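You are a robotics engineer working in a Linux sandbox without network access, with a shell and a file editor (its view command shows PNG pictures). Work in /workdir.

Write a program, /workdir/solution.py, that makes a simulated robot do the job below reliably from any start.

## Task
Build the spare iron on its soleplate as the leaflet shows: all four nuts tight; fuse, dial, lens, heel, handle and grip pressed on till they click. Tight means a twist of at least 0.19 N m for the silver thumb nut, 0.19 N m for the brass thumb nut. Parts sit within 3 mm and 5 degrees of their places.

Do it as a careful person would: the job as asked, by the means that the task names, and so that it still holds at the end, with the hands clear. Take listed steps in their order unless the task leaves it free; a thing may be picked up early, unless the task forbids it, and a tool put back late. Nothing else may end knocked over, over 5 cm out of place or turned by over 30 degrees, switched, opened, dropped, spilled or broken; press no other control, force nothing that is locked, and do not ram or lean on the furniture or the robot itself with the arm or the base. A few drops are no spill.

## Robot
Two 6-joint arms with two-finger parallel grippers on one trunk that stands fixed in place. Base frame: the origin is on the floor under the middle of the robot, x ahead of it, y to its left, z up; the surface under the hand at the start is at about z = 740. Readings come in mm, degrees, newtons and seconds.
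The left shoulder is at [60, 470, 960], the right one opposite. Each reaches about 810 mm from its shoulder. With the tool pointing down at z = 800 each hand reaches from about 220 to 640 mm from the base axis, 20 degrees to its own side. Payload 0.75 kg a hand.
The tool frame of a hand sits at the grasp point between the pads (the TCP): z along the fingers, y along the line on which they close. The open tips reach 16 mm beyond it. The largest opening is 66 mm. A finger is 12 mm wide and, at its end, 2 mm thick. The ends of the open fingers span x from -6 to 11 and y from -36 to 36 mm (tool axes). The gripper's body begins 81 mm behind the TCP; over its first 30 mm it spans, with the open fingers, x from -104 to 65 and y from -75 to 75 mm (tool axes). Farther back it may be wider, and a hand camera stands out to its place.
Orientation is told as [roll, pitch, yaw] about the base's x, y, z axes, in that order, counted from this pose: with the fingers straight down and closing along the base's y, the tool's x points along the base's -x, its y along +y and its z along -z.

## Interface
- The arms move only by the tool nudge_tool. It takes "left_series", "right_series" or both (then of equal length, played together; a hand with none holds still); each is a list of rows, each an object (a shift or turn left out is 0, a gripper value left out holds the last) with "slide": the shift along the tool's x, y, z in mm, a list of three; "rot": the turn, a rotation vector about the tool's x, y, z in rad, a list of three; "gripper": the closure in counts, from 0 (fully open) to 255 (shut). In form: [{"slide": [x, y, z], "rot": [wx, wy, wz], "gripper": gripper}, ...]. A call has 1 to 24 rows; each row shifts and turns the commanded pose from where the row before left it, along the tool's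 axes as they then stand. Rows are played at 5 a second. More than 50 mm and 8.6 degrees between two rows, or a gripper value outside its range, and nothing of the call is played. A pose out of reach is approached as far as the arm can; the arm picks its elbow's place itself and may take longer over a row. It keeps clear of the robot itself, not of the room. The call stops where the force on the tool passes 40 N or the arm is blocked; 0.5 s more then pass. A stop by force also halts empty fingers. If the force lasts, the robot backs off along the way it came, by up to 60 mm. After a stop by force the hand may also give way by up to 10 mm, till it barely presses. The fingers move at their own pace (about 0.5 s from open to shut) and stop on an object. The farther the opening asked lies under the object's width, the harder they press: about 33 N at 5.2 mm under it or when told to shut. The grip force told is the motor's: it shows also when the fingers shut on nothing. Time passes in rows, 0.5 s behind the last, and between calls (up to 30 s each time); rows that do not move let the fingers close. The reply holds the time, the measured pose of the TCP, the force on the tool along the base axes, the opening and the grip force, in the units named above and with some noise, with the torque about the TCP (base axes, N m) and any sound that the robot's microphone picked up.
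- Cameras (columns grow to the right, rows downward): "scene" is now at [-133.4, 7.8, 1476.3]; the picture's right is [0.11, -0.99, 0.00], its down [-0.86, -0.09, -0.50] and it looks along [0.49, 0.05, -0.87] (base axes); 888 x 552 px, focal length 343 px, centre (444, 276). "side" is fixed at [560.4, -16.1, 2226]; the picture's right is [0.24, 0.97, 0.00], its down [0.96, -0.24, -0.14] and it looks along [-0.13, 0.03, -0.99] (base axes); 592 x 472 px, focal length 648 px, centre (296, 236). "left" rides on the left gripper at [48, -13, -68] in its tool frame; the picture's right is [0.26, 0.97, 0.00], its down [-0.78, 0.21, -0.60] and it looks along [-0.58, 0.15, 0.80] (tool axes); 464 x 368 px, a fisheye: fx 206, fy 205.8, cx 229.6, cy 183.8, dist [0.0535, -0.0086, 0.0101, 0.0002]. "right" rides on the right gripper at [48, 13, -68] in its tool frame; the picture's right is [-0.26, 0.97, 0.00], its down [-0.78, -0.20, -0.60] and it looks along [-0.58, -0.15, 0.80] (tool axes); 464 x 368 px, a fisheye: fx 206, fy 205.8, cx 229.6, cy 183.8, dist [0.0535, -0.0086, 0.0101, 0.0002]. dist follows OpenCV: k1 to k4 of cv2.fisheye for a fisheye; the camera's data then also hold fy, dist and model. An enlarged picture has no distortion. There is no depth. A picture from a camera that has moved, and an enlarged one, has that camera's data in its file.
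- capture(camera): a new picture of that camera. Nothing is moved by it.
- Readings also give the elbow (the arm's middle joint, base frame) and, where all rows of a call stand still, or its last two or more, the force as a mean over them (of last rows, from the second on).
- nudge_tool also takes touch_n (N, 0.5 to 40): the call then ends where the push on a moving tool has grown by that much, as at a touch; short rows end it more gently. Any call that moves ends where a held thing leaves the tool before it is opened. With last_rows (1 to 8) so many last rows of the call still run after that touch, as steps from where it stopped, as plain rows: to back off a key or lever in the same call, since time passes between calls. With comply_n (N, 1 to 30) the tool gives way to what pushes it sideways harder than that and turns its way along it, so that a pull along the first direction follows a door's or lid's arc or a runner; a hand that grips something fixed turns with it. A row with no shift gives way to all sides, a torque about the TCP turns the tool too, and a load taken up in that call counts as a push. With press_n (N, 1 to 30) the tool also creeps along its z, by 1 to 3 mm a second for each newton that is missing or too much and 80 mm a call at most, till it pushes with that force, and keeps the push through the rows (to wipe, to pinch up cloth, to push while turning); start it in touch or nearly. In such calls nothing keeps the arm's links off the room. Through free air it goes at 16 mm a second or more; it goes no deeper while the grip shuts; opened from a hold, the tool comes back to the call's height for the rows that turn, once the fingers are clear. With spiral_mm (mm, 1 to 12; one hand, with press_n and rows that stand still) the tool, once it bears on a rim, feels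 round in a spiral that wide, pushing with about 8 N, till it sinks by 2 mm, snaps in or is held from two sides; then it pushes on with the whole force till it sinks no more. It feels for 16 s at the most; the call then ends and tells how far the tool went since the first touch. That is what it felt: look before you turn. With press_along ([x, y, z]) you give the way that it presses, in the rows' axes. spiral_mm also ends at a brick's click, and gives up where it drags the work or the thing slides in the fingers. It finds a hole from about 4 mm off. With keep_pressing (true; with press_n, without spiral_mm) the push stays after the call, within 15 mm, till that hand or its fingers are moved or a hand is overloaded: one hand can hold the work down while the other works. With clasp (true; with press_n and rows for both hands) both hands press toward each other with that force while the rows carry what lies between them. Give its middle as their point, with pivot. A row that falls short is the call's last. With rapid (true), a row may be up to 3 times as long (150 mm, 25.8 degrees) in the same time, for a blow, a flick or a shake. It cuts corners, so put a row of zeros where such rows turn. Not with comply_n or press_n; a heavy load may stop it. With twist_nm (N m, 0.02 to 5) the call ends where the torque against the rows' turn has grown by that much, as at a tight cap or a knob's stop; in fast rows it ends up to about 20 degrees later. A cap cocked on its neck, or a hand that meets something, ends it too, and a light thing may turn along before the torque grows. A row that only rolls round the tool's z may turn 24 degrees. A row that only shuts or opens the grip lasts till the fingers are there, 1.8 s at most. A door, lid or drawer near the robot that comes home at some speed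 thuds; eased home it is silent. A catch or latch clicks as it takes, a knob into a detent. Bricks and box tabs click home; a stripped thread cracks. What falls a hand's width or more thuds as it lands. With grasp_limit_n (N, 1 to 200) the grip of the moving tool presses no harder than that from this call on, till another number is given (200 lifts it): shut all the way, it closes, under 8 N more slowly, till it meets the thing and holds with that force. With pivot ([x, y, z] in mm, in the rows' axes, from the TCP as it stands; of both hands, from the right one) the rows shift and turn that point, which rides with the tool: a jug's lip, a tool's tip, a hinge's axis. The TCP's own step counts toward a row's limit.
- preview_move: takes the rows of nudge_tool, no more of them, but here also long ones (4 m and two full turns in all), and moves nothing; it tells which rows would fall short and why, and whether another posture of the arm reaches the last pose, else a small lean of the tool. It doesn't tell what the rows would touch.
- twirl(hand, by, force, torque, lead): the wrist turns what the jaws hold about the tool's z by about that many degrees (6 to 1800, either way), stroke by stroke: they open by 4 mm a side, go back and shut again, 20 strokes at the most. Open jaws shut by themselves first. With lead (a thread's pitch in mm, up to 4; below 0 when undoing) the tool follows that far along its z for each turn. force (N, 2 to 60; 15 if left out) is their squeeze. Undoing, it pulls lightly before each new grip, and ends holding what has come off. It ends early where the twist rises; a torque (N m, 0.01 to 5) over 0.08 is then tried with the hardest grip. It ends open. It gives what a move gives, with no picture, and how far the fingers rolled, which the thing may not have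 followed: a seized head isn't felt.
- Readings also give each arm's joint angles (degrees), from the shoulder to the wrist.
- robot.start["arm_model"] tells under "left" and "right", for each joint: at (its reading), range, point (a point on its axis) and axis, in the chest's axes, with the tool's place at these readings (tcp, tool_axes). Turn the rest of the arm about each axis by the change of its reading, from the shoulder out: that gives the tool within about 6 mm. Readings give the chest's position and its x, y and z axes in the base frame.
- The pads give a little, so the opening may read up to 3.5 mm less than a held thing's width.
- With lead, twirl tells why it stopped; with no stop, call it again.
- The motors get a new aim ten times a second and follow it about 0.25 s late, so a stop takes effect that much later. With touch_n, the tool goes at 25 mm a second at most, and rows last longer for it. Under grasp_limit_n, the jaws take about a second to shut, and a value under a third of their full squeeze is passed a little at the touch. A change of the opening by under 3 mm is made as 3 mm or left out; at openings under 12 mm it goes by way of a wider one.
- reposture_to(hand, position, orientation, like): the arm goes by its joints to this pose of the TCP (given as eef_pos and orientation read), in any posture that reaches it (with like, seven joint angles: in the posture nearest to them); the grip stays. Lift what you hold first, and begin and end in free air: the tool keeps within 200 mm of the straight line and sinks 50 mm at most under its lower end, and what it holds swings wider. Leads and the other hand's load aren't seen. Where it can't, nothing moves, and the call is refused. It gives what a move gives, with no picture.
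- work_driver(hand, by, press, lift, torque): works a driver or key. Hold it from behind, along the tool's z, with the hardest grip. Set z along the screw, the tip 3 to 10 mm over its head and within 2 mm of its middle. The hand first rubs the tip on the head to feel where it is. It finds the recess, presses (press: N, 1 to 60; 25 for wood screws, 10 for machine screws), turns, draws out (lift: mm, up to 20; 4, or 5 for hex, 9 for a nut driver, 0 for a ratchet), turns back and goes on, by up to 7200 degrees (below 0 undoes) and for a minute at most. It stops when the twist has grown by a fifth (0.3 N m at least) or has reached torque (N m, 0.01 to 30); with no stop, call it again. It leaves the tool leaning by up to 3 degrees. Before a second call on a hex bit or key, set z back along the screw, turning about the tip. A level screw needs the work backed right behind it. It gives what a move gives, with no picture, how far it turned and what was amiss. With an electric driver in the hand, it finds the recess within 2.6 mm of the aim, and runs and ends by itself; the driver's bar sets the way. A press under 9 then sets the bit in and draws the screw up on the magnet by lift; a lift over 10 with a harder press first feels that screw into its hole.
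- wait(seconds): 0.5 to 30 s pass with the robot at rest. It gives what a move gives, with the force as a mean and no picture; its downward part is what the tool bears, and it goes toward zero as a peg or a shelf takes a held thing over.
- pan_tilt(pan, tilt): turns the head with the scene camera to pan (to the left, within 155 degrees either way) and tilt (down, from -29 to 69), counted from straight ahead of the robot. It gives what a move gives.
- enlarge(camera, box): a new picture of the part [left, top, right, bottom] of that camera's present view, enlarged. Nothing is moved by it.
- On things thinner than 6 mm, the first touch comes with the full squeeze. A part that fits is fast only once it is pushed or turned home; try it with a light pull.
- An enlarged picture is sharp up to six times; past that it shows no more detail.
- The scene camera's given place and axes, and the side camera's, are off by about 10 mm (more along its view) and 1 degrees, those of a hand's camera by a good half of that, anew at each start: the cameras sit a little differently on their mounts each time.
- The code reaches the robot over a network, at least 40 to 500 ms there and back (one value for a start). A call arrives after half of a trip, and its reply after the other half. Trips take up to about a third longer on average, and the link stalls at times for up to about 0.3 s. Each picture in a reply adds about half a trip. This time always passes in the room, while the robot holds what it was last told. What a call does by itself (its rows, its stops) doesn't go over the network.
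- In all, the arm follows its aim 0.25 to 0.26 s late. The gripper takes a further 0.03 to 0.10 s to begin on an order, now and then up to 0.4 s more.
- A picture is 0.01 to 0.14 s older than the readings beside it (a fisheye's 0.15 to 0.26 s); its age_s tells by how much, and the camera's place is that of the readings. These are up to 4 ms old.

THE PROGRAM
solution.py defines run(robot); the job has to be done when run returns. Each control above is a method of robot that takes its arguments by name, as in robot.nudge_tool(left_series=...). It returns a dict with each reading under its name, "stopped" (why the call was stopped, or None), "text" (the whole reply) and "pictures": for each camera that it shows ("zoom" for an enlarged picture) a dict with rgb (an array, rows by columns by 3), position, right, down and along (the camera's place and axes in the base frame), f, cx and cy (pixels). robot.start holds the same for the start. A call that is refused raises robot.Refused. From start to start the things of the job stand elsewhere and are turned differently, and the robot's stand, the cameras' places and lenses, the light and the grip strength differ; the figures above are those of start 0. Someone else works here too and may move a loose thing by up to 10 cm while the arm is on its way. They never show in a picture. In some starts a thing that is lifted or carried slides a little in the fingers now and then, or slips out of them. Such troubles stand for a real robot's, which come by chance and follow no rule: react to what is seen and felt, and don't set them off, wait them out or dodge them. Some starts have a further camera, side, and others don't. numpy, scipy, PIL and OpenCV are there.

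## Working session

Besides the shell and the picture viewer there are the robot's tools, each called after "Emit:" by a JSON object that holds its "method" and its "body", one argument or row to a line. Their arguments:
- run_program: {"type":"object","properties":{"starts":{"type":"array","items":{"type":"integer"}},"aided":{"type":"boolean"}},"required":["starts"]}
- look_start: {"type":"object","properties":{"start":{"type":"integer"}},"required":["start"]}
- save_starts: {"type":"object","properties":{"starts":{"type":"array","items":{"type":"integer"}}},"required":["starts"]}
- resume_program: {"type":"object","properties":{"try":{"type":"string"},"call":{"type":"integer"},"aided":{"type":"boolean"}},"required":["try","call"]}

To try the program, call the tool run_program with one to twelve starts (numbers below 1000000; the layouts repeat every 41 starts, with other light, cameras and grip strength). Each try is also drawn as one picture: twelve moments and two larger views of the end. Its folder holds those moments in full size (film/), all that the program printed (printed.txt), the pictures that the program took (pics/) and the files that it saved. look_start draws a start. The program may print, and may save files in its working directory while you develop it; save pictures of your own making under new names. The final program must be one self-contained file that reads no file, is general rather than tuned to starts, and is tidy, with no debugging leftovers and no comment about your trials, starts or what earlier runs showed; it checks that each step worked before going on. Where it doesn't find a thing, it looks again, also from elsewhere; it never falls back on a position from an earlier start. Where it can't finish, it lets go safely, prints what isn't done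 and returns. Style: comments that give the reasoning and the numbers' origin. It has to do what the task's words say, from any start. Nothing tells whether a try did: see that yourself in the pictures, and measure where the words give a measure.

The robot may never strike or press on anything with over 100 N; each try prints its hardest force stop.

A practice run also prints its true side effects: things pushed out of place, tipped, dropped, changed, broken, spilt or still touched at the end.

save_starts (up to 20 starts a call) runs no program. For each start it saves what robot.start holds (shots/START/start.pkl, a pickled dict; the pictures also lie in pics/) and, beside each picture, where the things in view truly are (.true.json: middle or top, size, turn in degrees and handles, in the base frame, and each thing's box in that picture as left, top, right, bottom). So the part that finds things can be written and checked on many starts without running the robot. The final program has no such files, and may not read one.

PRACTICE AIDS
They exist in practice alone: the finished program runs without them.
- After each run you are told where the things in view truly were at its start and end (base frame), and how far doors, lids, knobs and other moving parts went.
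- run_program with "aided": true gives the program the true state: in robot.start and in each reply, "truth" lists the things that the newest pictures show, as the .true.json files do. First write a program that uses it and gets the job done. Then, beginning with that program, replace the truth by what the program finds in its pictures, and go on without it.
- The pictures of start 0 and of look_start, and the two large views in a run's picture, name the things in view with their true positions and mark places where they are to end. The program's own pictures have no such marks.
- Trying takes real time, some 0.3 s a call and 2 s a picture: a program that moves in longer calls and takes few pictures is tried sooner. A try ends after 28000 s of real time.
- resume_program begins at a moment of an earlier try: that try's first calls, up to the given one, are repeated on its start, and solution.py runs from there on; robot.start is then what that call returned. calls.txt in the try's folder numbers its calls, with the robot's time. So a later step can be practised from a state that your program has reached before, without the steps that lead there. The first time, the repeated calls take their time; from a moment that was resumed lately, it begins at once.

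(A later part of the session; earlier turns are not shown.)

```bash
cd /workdir; for s in 8 19 0 22 24 35; do echo == $s; grep -B1 "heard" runs/024_start$s/spy.txt | grep -o "^#[0-9]*\|heard[^|]*" | tr '\n' ' ' | cut -c1-900; echo; done; grep -A1 -E "^#(179|180|181|182|183|184) " runs/024_start19/spy.txt | cut -c1-700 | sed 's/right_force.*right_joint angles[^|]*|//'; sed -n '/STEP heel/,/^#337/p' runs/024_start8/notes.txt | grep push
```

```text
== 8
#333 heard: snap  

== 19
#418 heard: snap #546 heard: snap #605 heard: snap  

== 0
#373 heard: snap #412 heard: snap 

== 22
#269 heard: snap 

== 24

== 35
#537 heard: snap  #600 heard: snap  #642 heard: snap  #711 heard: snap  

#179 nudge_tool {'left_series': 6}
   clock: 236.9 | left_force: [-1.2, 14.2, 9.6] | left_torque: [0.38, 0.95, -0.58] | left_width: 28.2 | left_finger_force: 0.0 | left_joint angles: [88.9, 38.0, 0.0, 92.8, -84.6, 53.3, 47.6] | left hand out of reach, approached as far as the arm can: row 3 (row 3: the arm would meet the robot's body; short by 9.0 mm and 1.0 degrees) |  left joints allow a turn about the tool's z of: [60.0, -120.0]
#180 nudge_tool {'left_series': 1}
   clock: 237.7 | left_force: [-3.8, 5.9, 10.6] | left_torque: [0.54, 0.74, -0.11] | left_width: 28.2 | left_finger_force: 0.1 | left_joint angles: [88.9, 38.1, 0.0, 92.7, -85.3, 53.3, 48.1] |  left joints allow a turn about the tool's z of: [10.0, -120.0]
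#181 nudge_tool {'left_series': 1}
   clock: 238.5 | left_force: [-2.8, 8.2, 10.9] | left_torque: [0.55, 0.73, -0.29] | left_width: 28.2 | left_finger_force: 0.1 | left_joint angles: [88.9, 38.2, 0.0, 92.7, -85.4, 53.3, 48.1] |  left joints allow a turn about the tool's z of: [10.0, -120.0]
#182 nudge_tool {'left_series': 1}
   clock: 239.4 | left_force: [-2.3, 7.8, 11.5] | left_mean force: [-2.53, 8.21, 11.54] | left_torque: [0.5, 0.82, -0.34] | left_width: 28.2 | left_finger_force: 0.1 | left_joint angles: [88.9, 38.2, 0.0, 92.7, -85.4, 53.3, 48.1] |  left joints allow a turn about the tool's z of: [10.0, -120.0]
#183 nudge_tool {'left_series': 1}
   clock: 240.2 | left_force: [-2.6, 7.8, 11.8] | left_torque: [0.54, 0.88, -0.35] | left_width: 28.2 | left_finger_force: 0.0 | left_joint angles: [88.9, 38.2, 0.0, 92.7, -85.4, 53.3, 48.1] |  left joints allow a turn about the tool's z of: [10.0, -120.0]
#184 nudge_tool {'left_series': 1}
   clock: 241.1 | left_force: [1.7, -11.4, -5.5] | left_torque: [-0.04, 0.16, -0.27] | left_width: 28.2 | left_finger_force: 0.2 | left_joint angles: [88.7, 35.8, 0.0, 93.1, -81.9, 54.1, 43.3] |  left joints allow a turn about the tool's z of: [210.0, -130.0]
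#325 t473 r push  12 [1.1 1.4 0.6] [ 5.4 -5.3 10.8] None False
#326 t474 r push  20 [1.4 1.  0.7] [-1.   2.3 14.9] None False
#327 t474 r push  28 [ 1.7  1.  -0.2] [-9.3 12.  18.9] None False
#328 t475 r push  36 [ 1.7  1.  -0.1] [-2.4  5.3 22. ] None False
#329 t476 r push  44 [ 1.9  0.8 -0.1] [-11.9  15.6  27.7] None False
#330 t477 r push  52 [ 1.9  0.7 -0.1] [-10.   13.4  30.5] None False
#332 t479 r push  60 [ 1.5  1.  -0.4] [-4.   5.5  1. ] stopped in row 1 (right hand): the force on the tool passed its limit at 40 N (the readings are from after the stop); the commanded pose is now the measured one False
```

View /workdir/runs/024_start8/film.png

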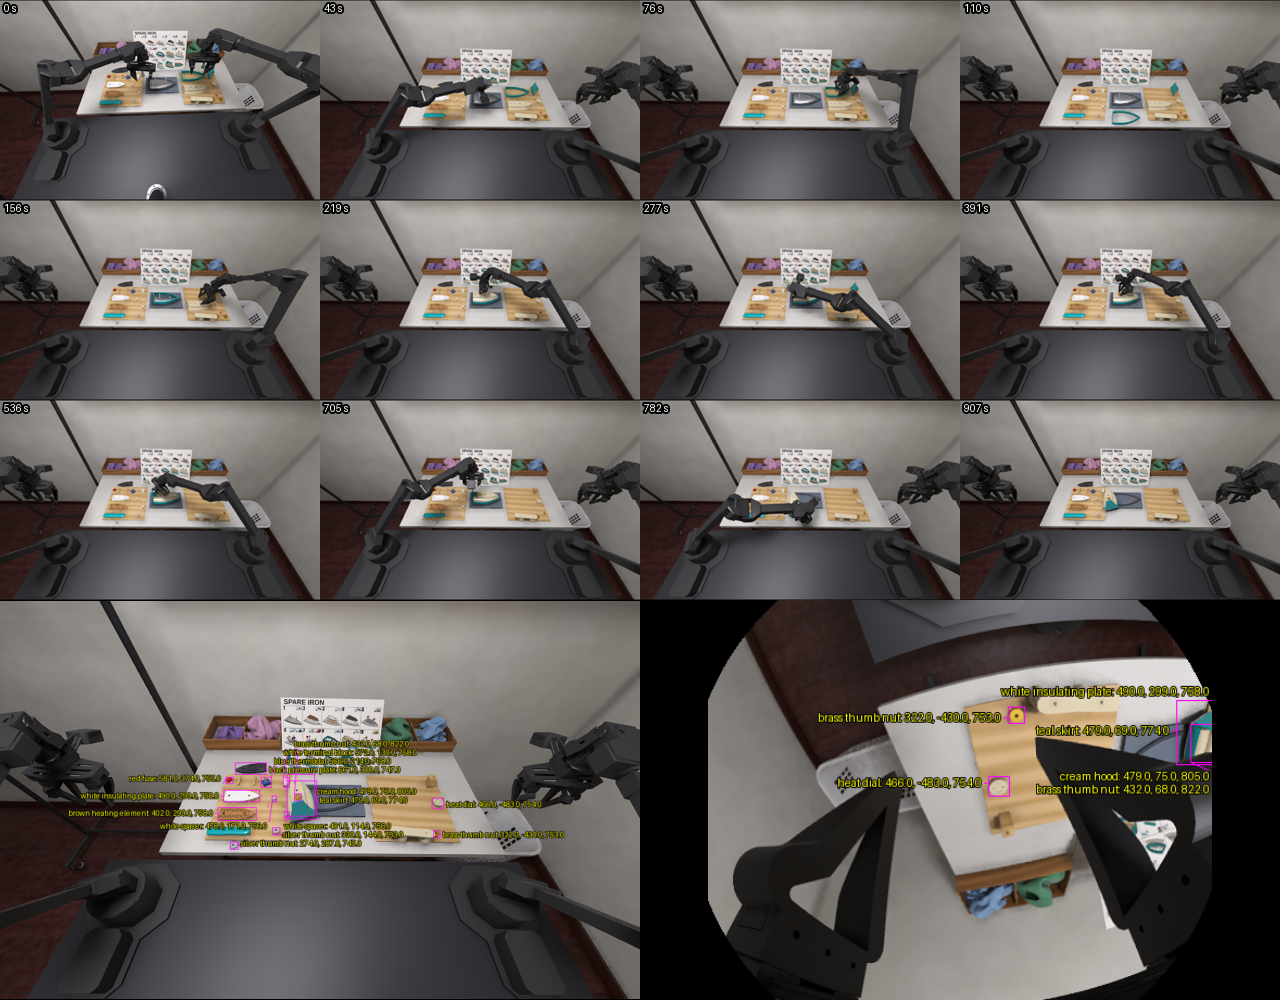

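```bash
cd /workdir; grep -v " neighbour \|calibrated" runs/024_start24/notes.txt | cut -c1-130 | sed -n '1,120p'
```

```text
#11 t0 - survey  [] [] [0. 0.] [ 0.1 -0. ]
#15 t34 l sight  0.7 436 [-4.6  2.7  0.9] [-0.6 -1.3  1.5] 1.4
#17 t37 l sight  0.7 410 [-1.7  1.8  1.6] [ 0.3 -0.3  0.5] 1.6
#19 t43 l sight  0.7 453 [6.4 1.4 0.5] [ 0.5 -0.3 -0.1] 12.6
#21 t48 l sight  0.7 370 [ 3.1 -0.8 -0.2] [ 0.2 -0.2  0. ] 5.3
#27 t64 r sight  0.6 434 [-6.4 -5.   3.2] [-2.9  2.  -2.2] 1.8
#29 t70 r sight  0.7 440 [-0.3 -2.7 -1.7] [ 0.1 -0.7 -0.5] 3.9
#31 t74 r sight  0.8 375 [ 1.7  2.8 -1.7] [-0.4 -0.6 -0.3] 2.2
#33 t78 r sight  0.7 446 [-0.2 -1.  -0. ] [-0.1  0.   0. ] 0.6
#33 t78 r STEP terminal block 
#33 t78 r route terminal block 2.4 0 36 False
#38 t89 l sight  0.7 638 [-1.5 -5.6 -2. ] [ 0.1  0.1 -0.2] 8.8
#38 t89 l examine terminal block [1] sup 0.86 n529 step [-0.3 -0.7  1. ] [-2.9 -1.5  0.7]
#43 t96 l grasp terminal block -0.4 [-0.3  0.6 -0.4] 40.0 [ -18.1   65.7   43.6  -36.2   52.2 -115.8]
#44 t98 l width terminal block 16.8 18
#47 t101 l hold terminal block [2] sup 0.75 n263 step [ 0.4 -3.9  3. ] [0.9 1.  0.4]
#47 t101 l TROUBLE terminal block the terminal block has slid in the fingers
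#51 t108 l sight  0.6 290 [ 0.9 -1.1  1.3] [-0.1 -0.4 -0.2] 1.6
#51 t108 l hold terminal block [3] sup 0.83 n537 step [-0.3  0.1 -0. ] [ 0.5  4.  -0.1]
#69 t0 - survey  ['terminal block'] [] [ 0.1 -0. ] [ 0. -0.]
#69 t0 - route terminal block 0.5 0 10 False
#73 t138 l sight  0.6 310 [-1.5 -1.6 -2.4] [-0.1  0.1 -0. ] 2.0
#73 t138 l examine terminal block [4] sup 0.85 n493 step [-0.1 -1.2  0.2] [ 0.4 -0.2 -0.1]
#84 t151 l grasp terminal block 4.4 [0.2 1.9 4.4] 66.0 [-26.7  32.  108.3 -33.9  33.1 -91.3]
#86 t154 l width terminal block 56.1 48
#87 t155 l TROUBLE terminal block the fingers did not shut on the terminal block
#96 t0 - survey  ['terminal block'] [] [0.2 0.1] [ 0. -0.]
#96 t0 - route terminal block 1.0 0 38 False
#100 t173 l sight  0.6 151 [-3.9 -0.4 -1.8] [-0.   0.3 -0.2] 5.5
#100 t173 l examine terminal block [5] sup 0.81 n557 step [-0.6 -1.9 -0.7] [0.4 1.9 0. ]
#106 t182 l grasp terminal block -0.3 [ 0.1  1.4 -0.3] 40.0 [-29.8  51.3  70.5 -12.3  82.  -26.6]
#107 t183 l width terminal block 16.8 18
#109 t185 l hold terminal block [6] sup 0.69 n277 step [-3.8  0.3 -0.4] [ 0.3 -3.  -0.7]
#114 t194 l sight  0.7 566 [4.  1.4 0.5] [-0.  -0.3  0. ] 5.5
#114 t194 l hold terminal block [7] sup 0.69 n551 step [ 0.5  0.4 -1.8] [-2.1 -6.1  0.6]
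#114 t194 l TROUBLE terminal block the terminal block has slid in the fingers
#118 t199 l sight  0.7 566 [-2.4  0.3 -1. ] [-0.1  0.2  0.1] 1.4
#118 t199 l hold terminal block [8] sup 0.72 n545 step [ 0.  -0.1  0. ] [ 0.  -0.   0.1]
#132 t0 - survey  ['terminal block'] [] [0.2 0.1] [0. 0.]
#132 t0 - route terminal block 0.5 0 10 False
#136 t228 l sight  0.8 254 [ 1.2 -2.5 -1.1] [-0.1  0.1  0.2] 3.5
#136 t228 l examine terminal block [9] sup 0.85 n499 step [ 0.1 -0.9 -0.1] [ 0.2 -1.2 -0.3]
#144 t238 l grasp terminal block 4.7 [0.4 0.2 4.7] 66.0 [ -48.8   40.3   92.9  -24.2   33.1 -121.7]
#145 t240 l width terminal block 47.4 48
#147 t241 l hold terminal block [10] sup 0.49 n296 step [-0.5 -0.6  0.1] [ 0.2 -1.2 -0.3]
#151 t246 l sight  0.7 612 [-1.1 -1.9 -0.6] [ 0.2  0.  -0.1] 3.4
#151 t246 l hold terminal block [11] sup 0.82 n554 step [ 0.  -3.2 -0.1] [ 1.3 -0.1 -0.1]
#151 t246 l guide terminal block [12] sup 0.71 n331 step [-0.3 -0.2  0.2] [ 0.1 -0.  -0. ]
#156 t253 l entry terminal block 3.5 9.4 [-0.9 -0.2  3.5] 0.0
#158 t255 l seat terminal block 0.1 0.0 [0.5 1.4 0.1]
#163 t259 l sight  0.6 844 [0.2 0.5 0.7] [ 0.  -0.  -0.1] 1.3
#163 t259 l examine terminal block [13] sup 0.81 n534 step [ 0.8 -0.7 -0.4] [-0.1  0.4 -0.1]
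#163 t259 l check terminal block 1.1 -0.1 0.5 True
#163 t259 l STEP skirt 
#163 t259 l route skirt 0.8 1 39 False
#168 t271 r sight  0.7 580 [ 0.1 -1.   0.5] [-0.   0.1 -0. ] 0.6
#168 t271 r examine skirt [14] sup 0.80 n525 step [ 1.1  0.5 -0.9] [0.1 0.9 0.5]
#177 t282 r grasp skirt 0.4 [-0.3  0.6  0.4] 27.2 [ 12.2  49.6  72.   34.8  59.1 -97.6]
#178 t283 r width skirt 5.1 5.2
#180 t285 r hold skirt [15] sup 0.53 n222 step [-1.  -0.2  1.6] [-0.5 -0.  -0.4]
#184 t290 r sight  0.6 674 [ 0.3 -0.4 -0. ] [-0.2  0.   0.1] 1.1
#184 t290 r hold skirt [16] sup 0.43 n437 step [-0.1 -0.6 -0.2] [ 0.4 -1.1 -0.2]
#192 t299 r sight  0.6 270 [ 0.2  0.  -0.3] [-0.1  0.  -0. ] 0.5
#192 t299 r hold skirt [17] sup 0.44 n428 step [0.5 0.3 0.7] [-0.1  1.1 -0.1]
#192 t299 r guide skirt [18] sup 0.49 n109 step [-0.1  0.4 -0.2] [-0.  0. -0.]
#206 t316 r entry skirt 2.0 6.0 [-0.1 -0.9  2. ] 0.0
#208 t318 r seat skirt 2.6 0.0 [-0.3 -0.9  2.6]
#213 t323 r sight  0.6 359 [ 0.1 -0.   0.2] [ 0.   0.  -0.2] 0.5
#213 t323 r examine skirt [19] sup 0.55 n425 step [-0.3 -3.1  5.6] [-3.3 -0.9 -2.2]
#213 t323 r check skirt 3.7 8.0 3.8 True
#217 t327 r sight  0.6 588 [-0.9 -0.2  0.1] [-0.1  0.  -0. ] 0.4
#217 t327 r examine skirt [20] sup 0.59 n519 step [ 0.9  0.2 -0.8] [-0.6 -1.8  0.1]
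#217 t327 r check skirt 3.4 7.2 4.9 True
#221 t333 r sight  0.7 499 [ 0.3  1.1 -0. ] [0.2 0.1 0.1] 1.3
#221 t333 r examine skirt [21] sup 0.60 n497 step [ 0.9 -0.5 -0.9] [ 3.6  1.8 -0.4]
#221 t333 r check skirt 4.1 6.3 2.5 True
#221 t333 r route skirt 0.3 0 49 False
#226 t346 l sight  0.6 449 [ 0.6 -0.4 -0.2] [ 0.   0.  -0.1] 0.6
#226 t346 l examine skirt [22] sup 0.68 n466 step [-1.   0.4 -0.4] [0.7 0.1 0.5]
#235 t357 l grasp skirt -1.3 [-0.4  0.1 -1.3] 27.2 [ -42.7   55.6   56.1  -19.7   53.4 -125.7]
#236 t359 l width skirt 5.7 5.2
#239 t362 l hold skirt [23] sup 0.57 n187 step [-1.3 -2.2 -4.6] [-0.4 -1.5 -2.9]
#239 t362 l TROUBLE skirt the skirt has slid in the fingers
#244 t368 l sight  0.6 96 [0.3 0.2 0.5] [ 0.1  0.  -0.2] 0.3
#244 t368 l hold skirt [24] sup 0.45 n331 step [-0.6 -0.5  0.2] [-0.1 -0.1  0.1]
#264 t0 - survey  [] [] [-0.2  0.1] [-0.3 -0. ]
#264 t0 - route skirt 0.3 0 49 False
#268 t400 l sight  0.7 463 [ 1.3 -0.7  0.8] [ 0.1 -0.2  0.1] 1.6
#268 t400 l examine skirt [25] sup 0.76 n484 step [ 3.5 -0.9 -0.2] [-0.  -0.7  0.6]
#276 t411 l grasp skirt -1.4 [ 0.4 -0.7 -1.4] 27.2 [ -54.9   36.2  101.8  -26.6   25.1 -128.5]
#277 t412 l width skirt 5.4 5.2
#279 t414 l hold skirt [26] sup 0.44 n184 step [-12.1  -0.6  -0.5] [-0.8 -0.1  1.4]
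#279 t414 l TROUBLE skirt the skirt has slid in the fingers
#284 t418 l sight  0.6 70 [0.3 0.  0.2] [ 0.1  0.  -0.1] 0.4
#284 t418 l hold skirt [27] sup 0.35 n339 step [ 0.9 -0.8  0.3] [ 0.  -0.2 -0.7]
#299 t0 - survey  ['skirt'] [] [-0.1  0.1] [-0.2 -0. ]
#299 t0 - route skirt 0.3 0 49 False
#303 t448 l sight  0.7 473 [-0.2  0.   0.1] [ 0.1 -0.1  0.1] 1.0
#303 t448 l examine skirt [28] sup 0.75 n491 step [-0.7  1.9 -2.5] [-0.   0.8  0.8]
#310 t458 l grasp skirt -0.5 [ 0.5 -0.2 -0.5] 27.2 [ -54.9   37.1   99.5  -27.7   27.4 -124.2]
#311 t459 l width skirt 5.4 5.2
#313 t461 l hold skirt [29] sup 0.32 n191 step [ 8.  -0.1 -9.5] [ 2.3  1.9 -0.1]
#313 t461 l TROUBLE skirt the skirt has slid in the fingers
#317 t464 l sight  0.5 101 [0.4 0.4 0.8] [ 0.1 -0.  -0.2] 0.8
#317 t464 l hold skirt [30] sup 0.45 n341 step [-7.6 -2.8  8.5] [-3.5 -2.2 -2.6]
#332 t0 - survey  [] [] [-0.1  0.1] [-0.3 -0. ]
#332 t0 - route skirt 0.4 0 107 False
#336 t493 l sight  0.7 528 [-0.2 -0.4  0.8] [ 0.  -0.2  0.1] 1.1
#336 t493 l examine skirt [31] sup 0.66 n483 step [ 0.9 -1.8  0.6] [ 0.  -1.8 -0.2]
#344 t503 l grasp skirt -1.6 [-1.  -0.8 -1.6] 27.2 [ -54.2   34.8  102.2  -14.2   33.  -134.3]
#345 t505 l width skirt 6.0 5.2
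#347 t507 l hold skirt [32] sup 0.47 n191 step [-0.3  0.4  1. ] [-0.8 -2.6  0.6]
#351 t512 l sight  0.7 630 [-0.5  0.9 -0.3] [0.1 0.  0. ] 0.5
#351 t512 l hold skirt [33] sup 0.36 n352 step [-0.2  0.2  0. ] [-0.3  0.1  0.5]
#356 t518 l sight  0.6 345 [-0.1  0.5 -0.3] [-0. -0.  0.] 0.4
#356 t518 l hold skirt [34] sup 0.41 n354 step [-5.4  2.3  5.2] [ 7.7 10.6  4.1]
#356 t518 l TROUBLE skirt the skirt has slid in the fingers
#361 t526 l sight  0.0 33 [-0. -0. -0.] [-0.  0.  0.] 0.0
#361 t526 l hold skirt [35] sup 0.39 n348 step [ 1.  -0.5 -2.2] [0.4 1.5 0.2]
#377 t0 - survey  ['skirt'] [] [-0.1  0.1] [-0.2 -0. ]
```

```bash
cd /workdir; grep -v " sight \| neighbour \|calibrated" runs/024_start22/notes.txt | cut -c1-130 | sed -n '/STEP handle/,$p'; echo ==19;  grep -v " sight \| neighbour \|calibrated" runs/024_start19/notes.txt | cut -c1-130 | sed -n '/STEP lens/,$p' | head -75; echo == 0; grep -v " sight \| neighbour \|calibrated" runs/024_start0/notes.txt | cut -c1-130 | sed -n '/STEP grip/,$p'
```

```text
#236 t269 r STEP handle 
#236 t269 r route handle 1.0 1 6 False
#240 t274 r examine handle [23] sup 0.73 n299 step [-0.  -0.7 -0.9] [-1.5 -0.2 -0. ]
#249 t282 r grasp handle -0.7 [ 0.3  1.1 -0.7] 53.3 [ 16.2  21.4 126.8  54.8  38.1  55.5]
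#250 t283 r width handle 33.4 31.3
#252 t285 r hold handle [24] sup 0.65 n173 step [ 1.2 -0.   0.4] [ 0.6  0.4 -0.4]
#258 t291 r hold handle [25] sup 0.75 n350 step [-0.2  0.1 -0.2] [ 0.6 -0.2  0.2]
#258 t291 r guide handle [26] sup 0.00 n0 step [0. 0. 0.] [0. 0. 0.]
#264 t296 r entry handle 7.7 11.0 [0.5 0.4 7.7] 0.0
#266 t297 r seat handle -0.0 0.0 [-0.1  0.3 -0. ]
#267 t298 r push  12 [ 0.2 -0.3 -0.2] [0.9 1.4 8.4] None False
#268 t299 r push  20 [ 0.6 -1.  -0.4] [-4.5  5.6 13.9] None False
#269 t300 r push  28 [ 1.7 -1.9 -1.3] [-1.6  2.4 17.3] None True
#274 t303 r examine handle [27] sup 0.72 n330 step [-0.3 -0.2  0.1] [ 0.2 -0.2  0.1]
#274 t303 r check handle 2.2 -1.2 0.4 True
#274 t303 r STEP grip 
#274 t303 r route grip 0.9 0 25 False
#279 t314 l examine grip [28] sup 0.84 n545 step [0.6 0.7 1.6] [-5.3 -3.2 -1.6]
#287 t322 l grasp grip -0.9 [-0.5  0.5 -0.9] 53.0 [  6.9  30.5 124.1 -61.1  53.3 -35.3]
#288 t323 l width grip 33.4 31
#290 t324 l hold grip [29] sup 0.80 n300 step [0.4 0.3 1.3] [ 0.2  0.1 -0.2]
#294 t329 l hold grip [30] sup 0.76 n600 step [-1.8 -0.5 -0.5] [ 2.1 -1.3  0.4]
#294 t329 l guide grip [31] sup 0.33 n4 step [0.  0.1 0. ] [ 0.  -0.   0.1]
#316 t347 l entry grip 3.9 5.2 [-2.8  0.2  3.9] 0.0
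#320 t349 l hold grip [32] sup 0.77 n600 step [-0.7 -0.3  0.4] [ 2.7 -0.3  0.2]
#320 t349 l guide grip [33] sup 0.57 n150 step [0.  0.3 0. ] [-0.  -0.  -0.4]
#343 t368 l entry grip 5.0 5.2 [-1.9  0.8  5. ] 0.0
#347 t369 l hold grip [34] sup 0.75 n600 step [-0.5  0.5  0.4] [-0.7 -0.1  0. ]
#347 t369 l guide grip [35] sup 0.56 n152 step [0.1 0.  0. ] [ 0. -0.  0.]
#369 t387 l entry grip 4.8 5.2 [-3.  -0.2  4.8] 0.0
#370 t388 l TROUBLE grip the grip does not go on
#371 t389 l TROUBLE grip there is no place to set the grip down
#371 t389 l TROUBLE grip there is no place to set the grip down
#371 t389 l TROUBLE grip there is no place to set the grip down
#371 t389 l TROUBLE grip there is no place to set the grip down
#371 t389 l TROUBLE grip there is no place to set the grip down
#371 t389 l TROUBLE grip there is no place to set the grip down
#371 t389 l TROUBLE grip there is no place to set the grip down
#371 t389 l TROUBLE grip there is no place to set the grip down
#371 t389 l TROUBLE grip there is no place to set the grip down
#371 t389 l TROUBLE grip there is no place to set the grip down
#371 t389 l TROUBLE grip there is no place to set the grip down
#371 t389 l TROUBLE grip there is no place to set the grip down
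#371 t389 l TROUBLE grip there is no place to set the grip down
#371 t389 l FAILED grip the grip could not be fitted: there is no place to set the grip down
#371 t389 l STOP  Trouble('there is no place to set the grip down')
#371 t389 l STOP  Trouble('there is no place to set the grip down')
==19
#383 t0 - STEP lens 
#383 t0 - route lens 0.0 1 14 False
#387 t460 r examine lens [27] sup 0.76 n154 step [ 0.6  0.1 -0.7] [-0.4  1.8 -0.1]
#395 t468 r grasp lens 0.1 [-0.5  0.9  0.1] 36.0 [ -7.3  22.9 122.8   3.7  34.4  84. ]
#396 t469 r width lens 13.0 14
#398 t470 r hold lens [28] sup 0.69 n102 step [-0.2 -0.2  1.8] [-1.9  2.  -0.1]
#402 t475 r hold lens [29] sup 0.72 n153 step [-0.1 -0.3  0.5] [-0.9 -0.2 -0. ]
#402 t475 r guide lens [30] sup 0.56 n402 step [0.2 0.1 0.1] [0. 0. 0.]
#409 t481 r entry lens 3.2 6.5 [-1.2  1.3  3.2] 0.0
#411 t483 r seat lens 0.2 0.0 [0.2 0.6 0.2]
#412 t484 r push  12 [ 0.5  0.4 -0.4] [-6.6  9.9 12.7] None False
#413 t484 r push  20 [ 0.6  0.3 -0.3] [-4.6  6.5 15.8] None False
#414 t485 r push  28 [ 0.9 -0.1 -0.3] [-4.1  6.3 19.2] None False
#415 t486 r push  36 [ 1.2  0.1 -0.5] [-6.2  8.1 25.4] None False
#416 t487 r push  44 [ 1.3  0.2 -0.5] [-12.1  15.9  30.9] None False
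#417 t488 r push  52 [ 1.5 -0.1 -0.5] [-2.9  5.  31.7] None False
#418 t489 r push  60 [ 1.7 -0.3 -0.6] [-10.5  14.4  35.7] None True
#423 t493 r examine lens [31] sup 0.67 n63 step [ 0.4 -2.2 -0.6] [-0.  -0.1  0. ]
#423 t493 r check lens 2.6 -1.3 0.2 True
#429 t500 r examine lens [32] sup 0.82 n106 step [-0.5  0.1  0.4] [ 0.6 -0.1  0.3]
#429 t500 r check lens 2.1 -0.9 0.8 True
#429 t500 r STEP handle 
#429 t500 r route handle 0.1 1 12 False
#433 t504 r examine handle [33] sup 0.74 n289 step [ 0.6  0.3 -0. ] [ 1.  -0.9 -0.1]
#443 t514 r grasp handle -0.1 [-0.8  0.9 -0.1] 53.3 [ 41.1  21.4 115.5  -2.9  54.1 -14.9]
#444 t515 r width handle 33.0 31.3
#446 t517 r hold handle [34] sup 0.76 n149 step [-0.4  0.4  0.2] [-0.1  0.4 -0.1]
#451 t524 r hold handle [35] sup 0.76 n288 step [0.1 0.3 0.1] [ 1.2  0.1 -0. ]
#451 t524 r guide handle [36] sup 0.00 n0 step [0. 0. 0.] [0. 0. 0.]
#459 t531 r entry handle 2.5 11.0 [ 2.9 -3.1  2.5] 0.0
#460 t532 r seat handle 0.1 0.0 [-0.1 -0.7  0.1]
#461 t533 r push  12 [-0.2 -0.5 -0.2] [-11.4  12.8  15.7] None False
#462 t534 r push  20 [ 0.4 -1.3 -0.2] [ 1.5 -0.9 13. ] None False
#463 t535 r push  28 [ 0.5 -1.3 -0.3] [-5.   4.  18.3] None False
#464 t536 r push  36 [ 0.5 -1.8 -0.7] [-15.6  16.   25.4] None False
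#465 t536 r push  44 [ 0.5 -1.8 -0.7] [-8.7 10.  29.7] None False
#466 t537 r push  52 [ 0.7 -1.8 -0.7] [-6.8  5.5 30.9] None False
#467 t538 r push  60 [ 0.7 -1.8 -0.7] [-6.4  5.1 34.9] None False
#472 t542 r examine handle [37] sup 0.74 n314 step [-0.3 -0.5 -0.1] [0.7 0.1 0. ]
#472 t542 r check handle 2.4 -0.8 0.8 False
#484 t552 r push  12 [-0.2  0.  -0.5] [ 3.3 -4.2  7. ] None False
#485 t553 r push  20 [ 0.3 -0.4 -0.5] [ 2.  -2.3 12.5] None False
#486 t554 r push  28 [ 0.7 -1.1 -0.3] [-7.1  4.8 20.9] None False
#487 t555 r push  36 [ 0.8 -1.2 -0.4] [-5.   2.2 23.7] None False
#488 t556 r push  44 [ 1.7 -1.7 -0.4] [-7.5  6.9 29.6] None False
#489 t557 r push  52 [ 1.8 -1.8 -0.4] [-11.2  11.4  35. ] None False
#494 t560 r examine handle [38] sup 0.71 n283 step [ 4.3 -3.4 -0.2] [ 3.1 -0.4 -0.3]
#494 t560 r check handle 7.4 -1.0 3.9 False
#498 t567 r examine handle [39] sup 0.66 n333 step [-0.8 -0.5  0. ] [-2.4  0.6 -0.1]
#498 t567 r check handle 7.4 -1.0 1.4 False
#502 t571 r examine handle [40] sup 0.62 n377 step [0.9 0.  0.4] [-1.5  0.6  0.8]
#502 t571 r check handle 7.9 -0.6 1.0 False
#502 t571 r route handle 0.1 1 12 False
#506 t576 r examine handle [41] sup 0.78 n295 step [ 0.2 -0.8 -0.2] [ 0.8 -0.8 -0.6]
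#519 t588 r grasp handle -1.3 [ 1.  -0.8 -1.3] 53.3 [ 41.5  47.4  53.4   9.1  72.8 131.8]
#520 t590 r width handle 33.0 31.3
#523 t592 r hold handle [42] sup 0.77 n148 step [ 0.3 -0.1  1. ] [-0.  -0.4 -0.2]
#527 t594 r hold handle [43] sup 0.72 n282 step [-0.1  0.4  0.2] [ 1.2  0.1 -0. ]
#527 t594 r guide handle [44] sup 0.00 n0 step [0. 0. 0.] [0. 0. 0.]
#541 t607 r entry handle 4.7 11.0 [ 2.1 -2.2  4.7] 0.0
#544 t609 r seat handle 4.2 0.0 [-1.7  1.7  4.2]
#545 t610 r push  12 [ 0.8 -0.7 -0.3] [-13.8  15.8  10.7] None False
#546 t611 r push  20 [ 1.6 -0.5 -0.2] [ 4.8 -2.2 14.9] None True
#551 t614 r examine handle [45] sup 0.74 n298 step [ 0.2 -0.4 -0.2] [ 0.2  0.1 -0. ]
#551 t614 r check handle 2.0 -0.5 0.4 True
#551 t614 r STEP grip 
#551 t614 r route grip 0.7 0 23 False
#556 t625 l examine grip [46] sup 0.85 n531 step [-0.1  0.1  0.5] [-5.1 -2.1 -1.6]
#564 t633 l grasp grip -0.6 [-0.9  0.9 -0.6] 53.0 [-10.   22.7 135.7 -61.8  39.6 -40.8]
#565 t634 l width grip 33.2 31
#567 t635 l hold grip [47] sup 0.82 n300 step [-0.8 -0.  -0.8] [ 0.3  0.5 -0.2]
#571 t640 l hold grip [48] sup 0.76 n600 step [-0.7 -0.4 -0.7] [ 2.5 -0.5 -0. ]
#571 t640 l guide grip [49] sup 0.00 n0 step [0. 0. 0.] [0. 0. 0.]
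#578 t646 l entry grip 1.8 5.2 [-1.1  0.8  1.8] 0.0
#580 t648 l seat grip 1.9 0.0 [0.7 1.3 1.9]
== 0
#378 t623 r STEP grip 
#378 t623 r route grip 0.1 0 17 False
#384 t634 l examine grip [37] sup 0.84 n554 step [ 1.8 -0.3  1.7] [-2.3 -1.2 -1.5]
#390 t639 l grasp grip 0.1 [-0.8  1.4  0.1] 53.0 [ -7.3  14.2 138.8 -16.3  27.7 -77.3]
#391 t640 l width grip 33.1 31
#393 t642 l hold grip [38] sup 0.80 n300 step [-1.6  0.1  1. ] [ 0.1 -0.2 -0.1]
#397 t646 l hold grip [39] sup 0.77 n588 step [-0.3  0.  -0.2] [-0.4 -0.2  0.1]
#397 t646 l guide grip [40] sup 0.26 n2 step [ 0.  0. -0.] [ 0. -0. -0.]
#406 t654 l entry grip 2.7 5.2 [-0.6 -0.1  2.7] 0.0
#408 t655 l seat grip 2.4 0.0 [0.2 0.5 2.4]
#409 t656 l push  12 [0.  0.5 2.3] [ 3.8  5.5 14.9] None False
#410 t656 l push  20 [-0.7  0.1  2.4] [11.5 11.8 19.1] None False
#411 t657 l push  28 [-1.  -0.3  2.3] [ 5.1  6.9 19.7] None False
#412 t658 l push  36 [-1.6 -0.2  1.9] [ 0.   0.8 18.5] None True
#417 t662 l examine grip [41] sup 0.83 n556 step [ 1.8  0.4 -1.7] [ 0.1 -0.  -0.6]
#417 t662 l check grip 1.2 0.3 0.3 True
```

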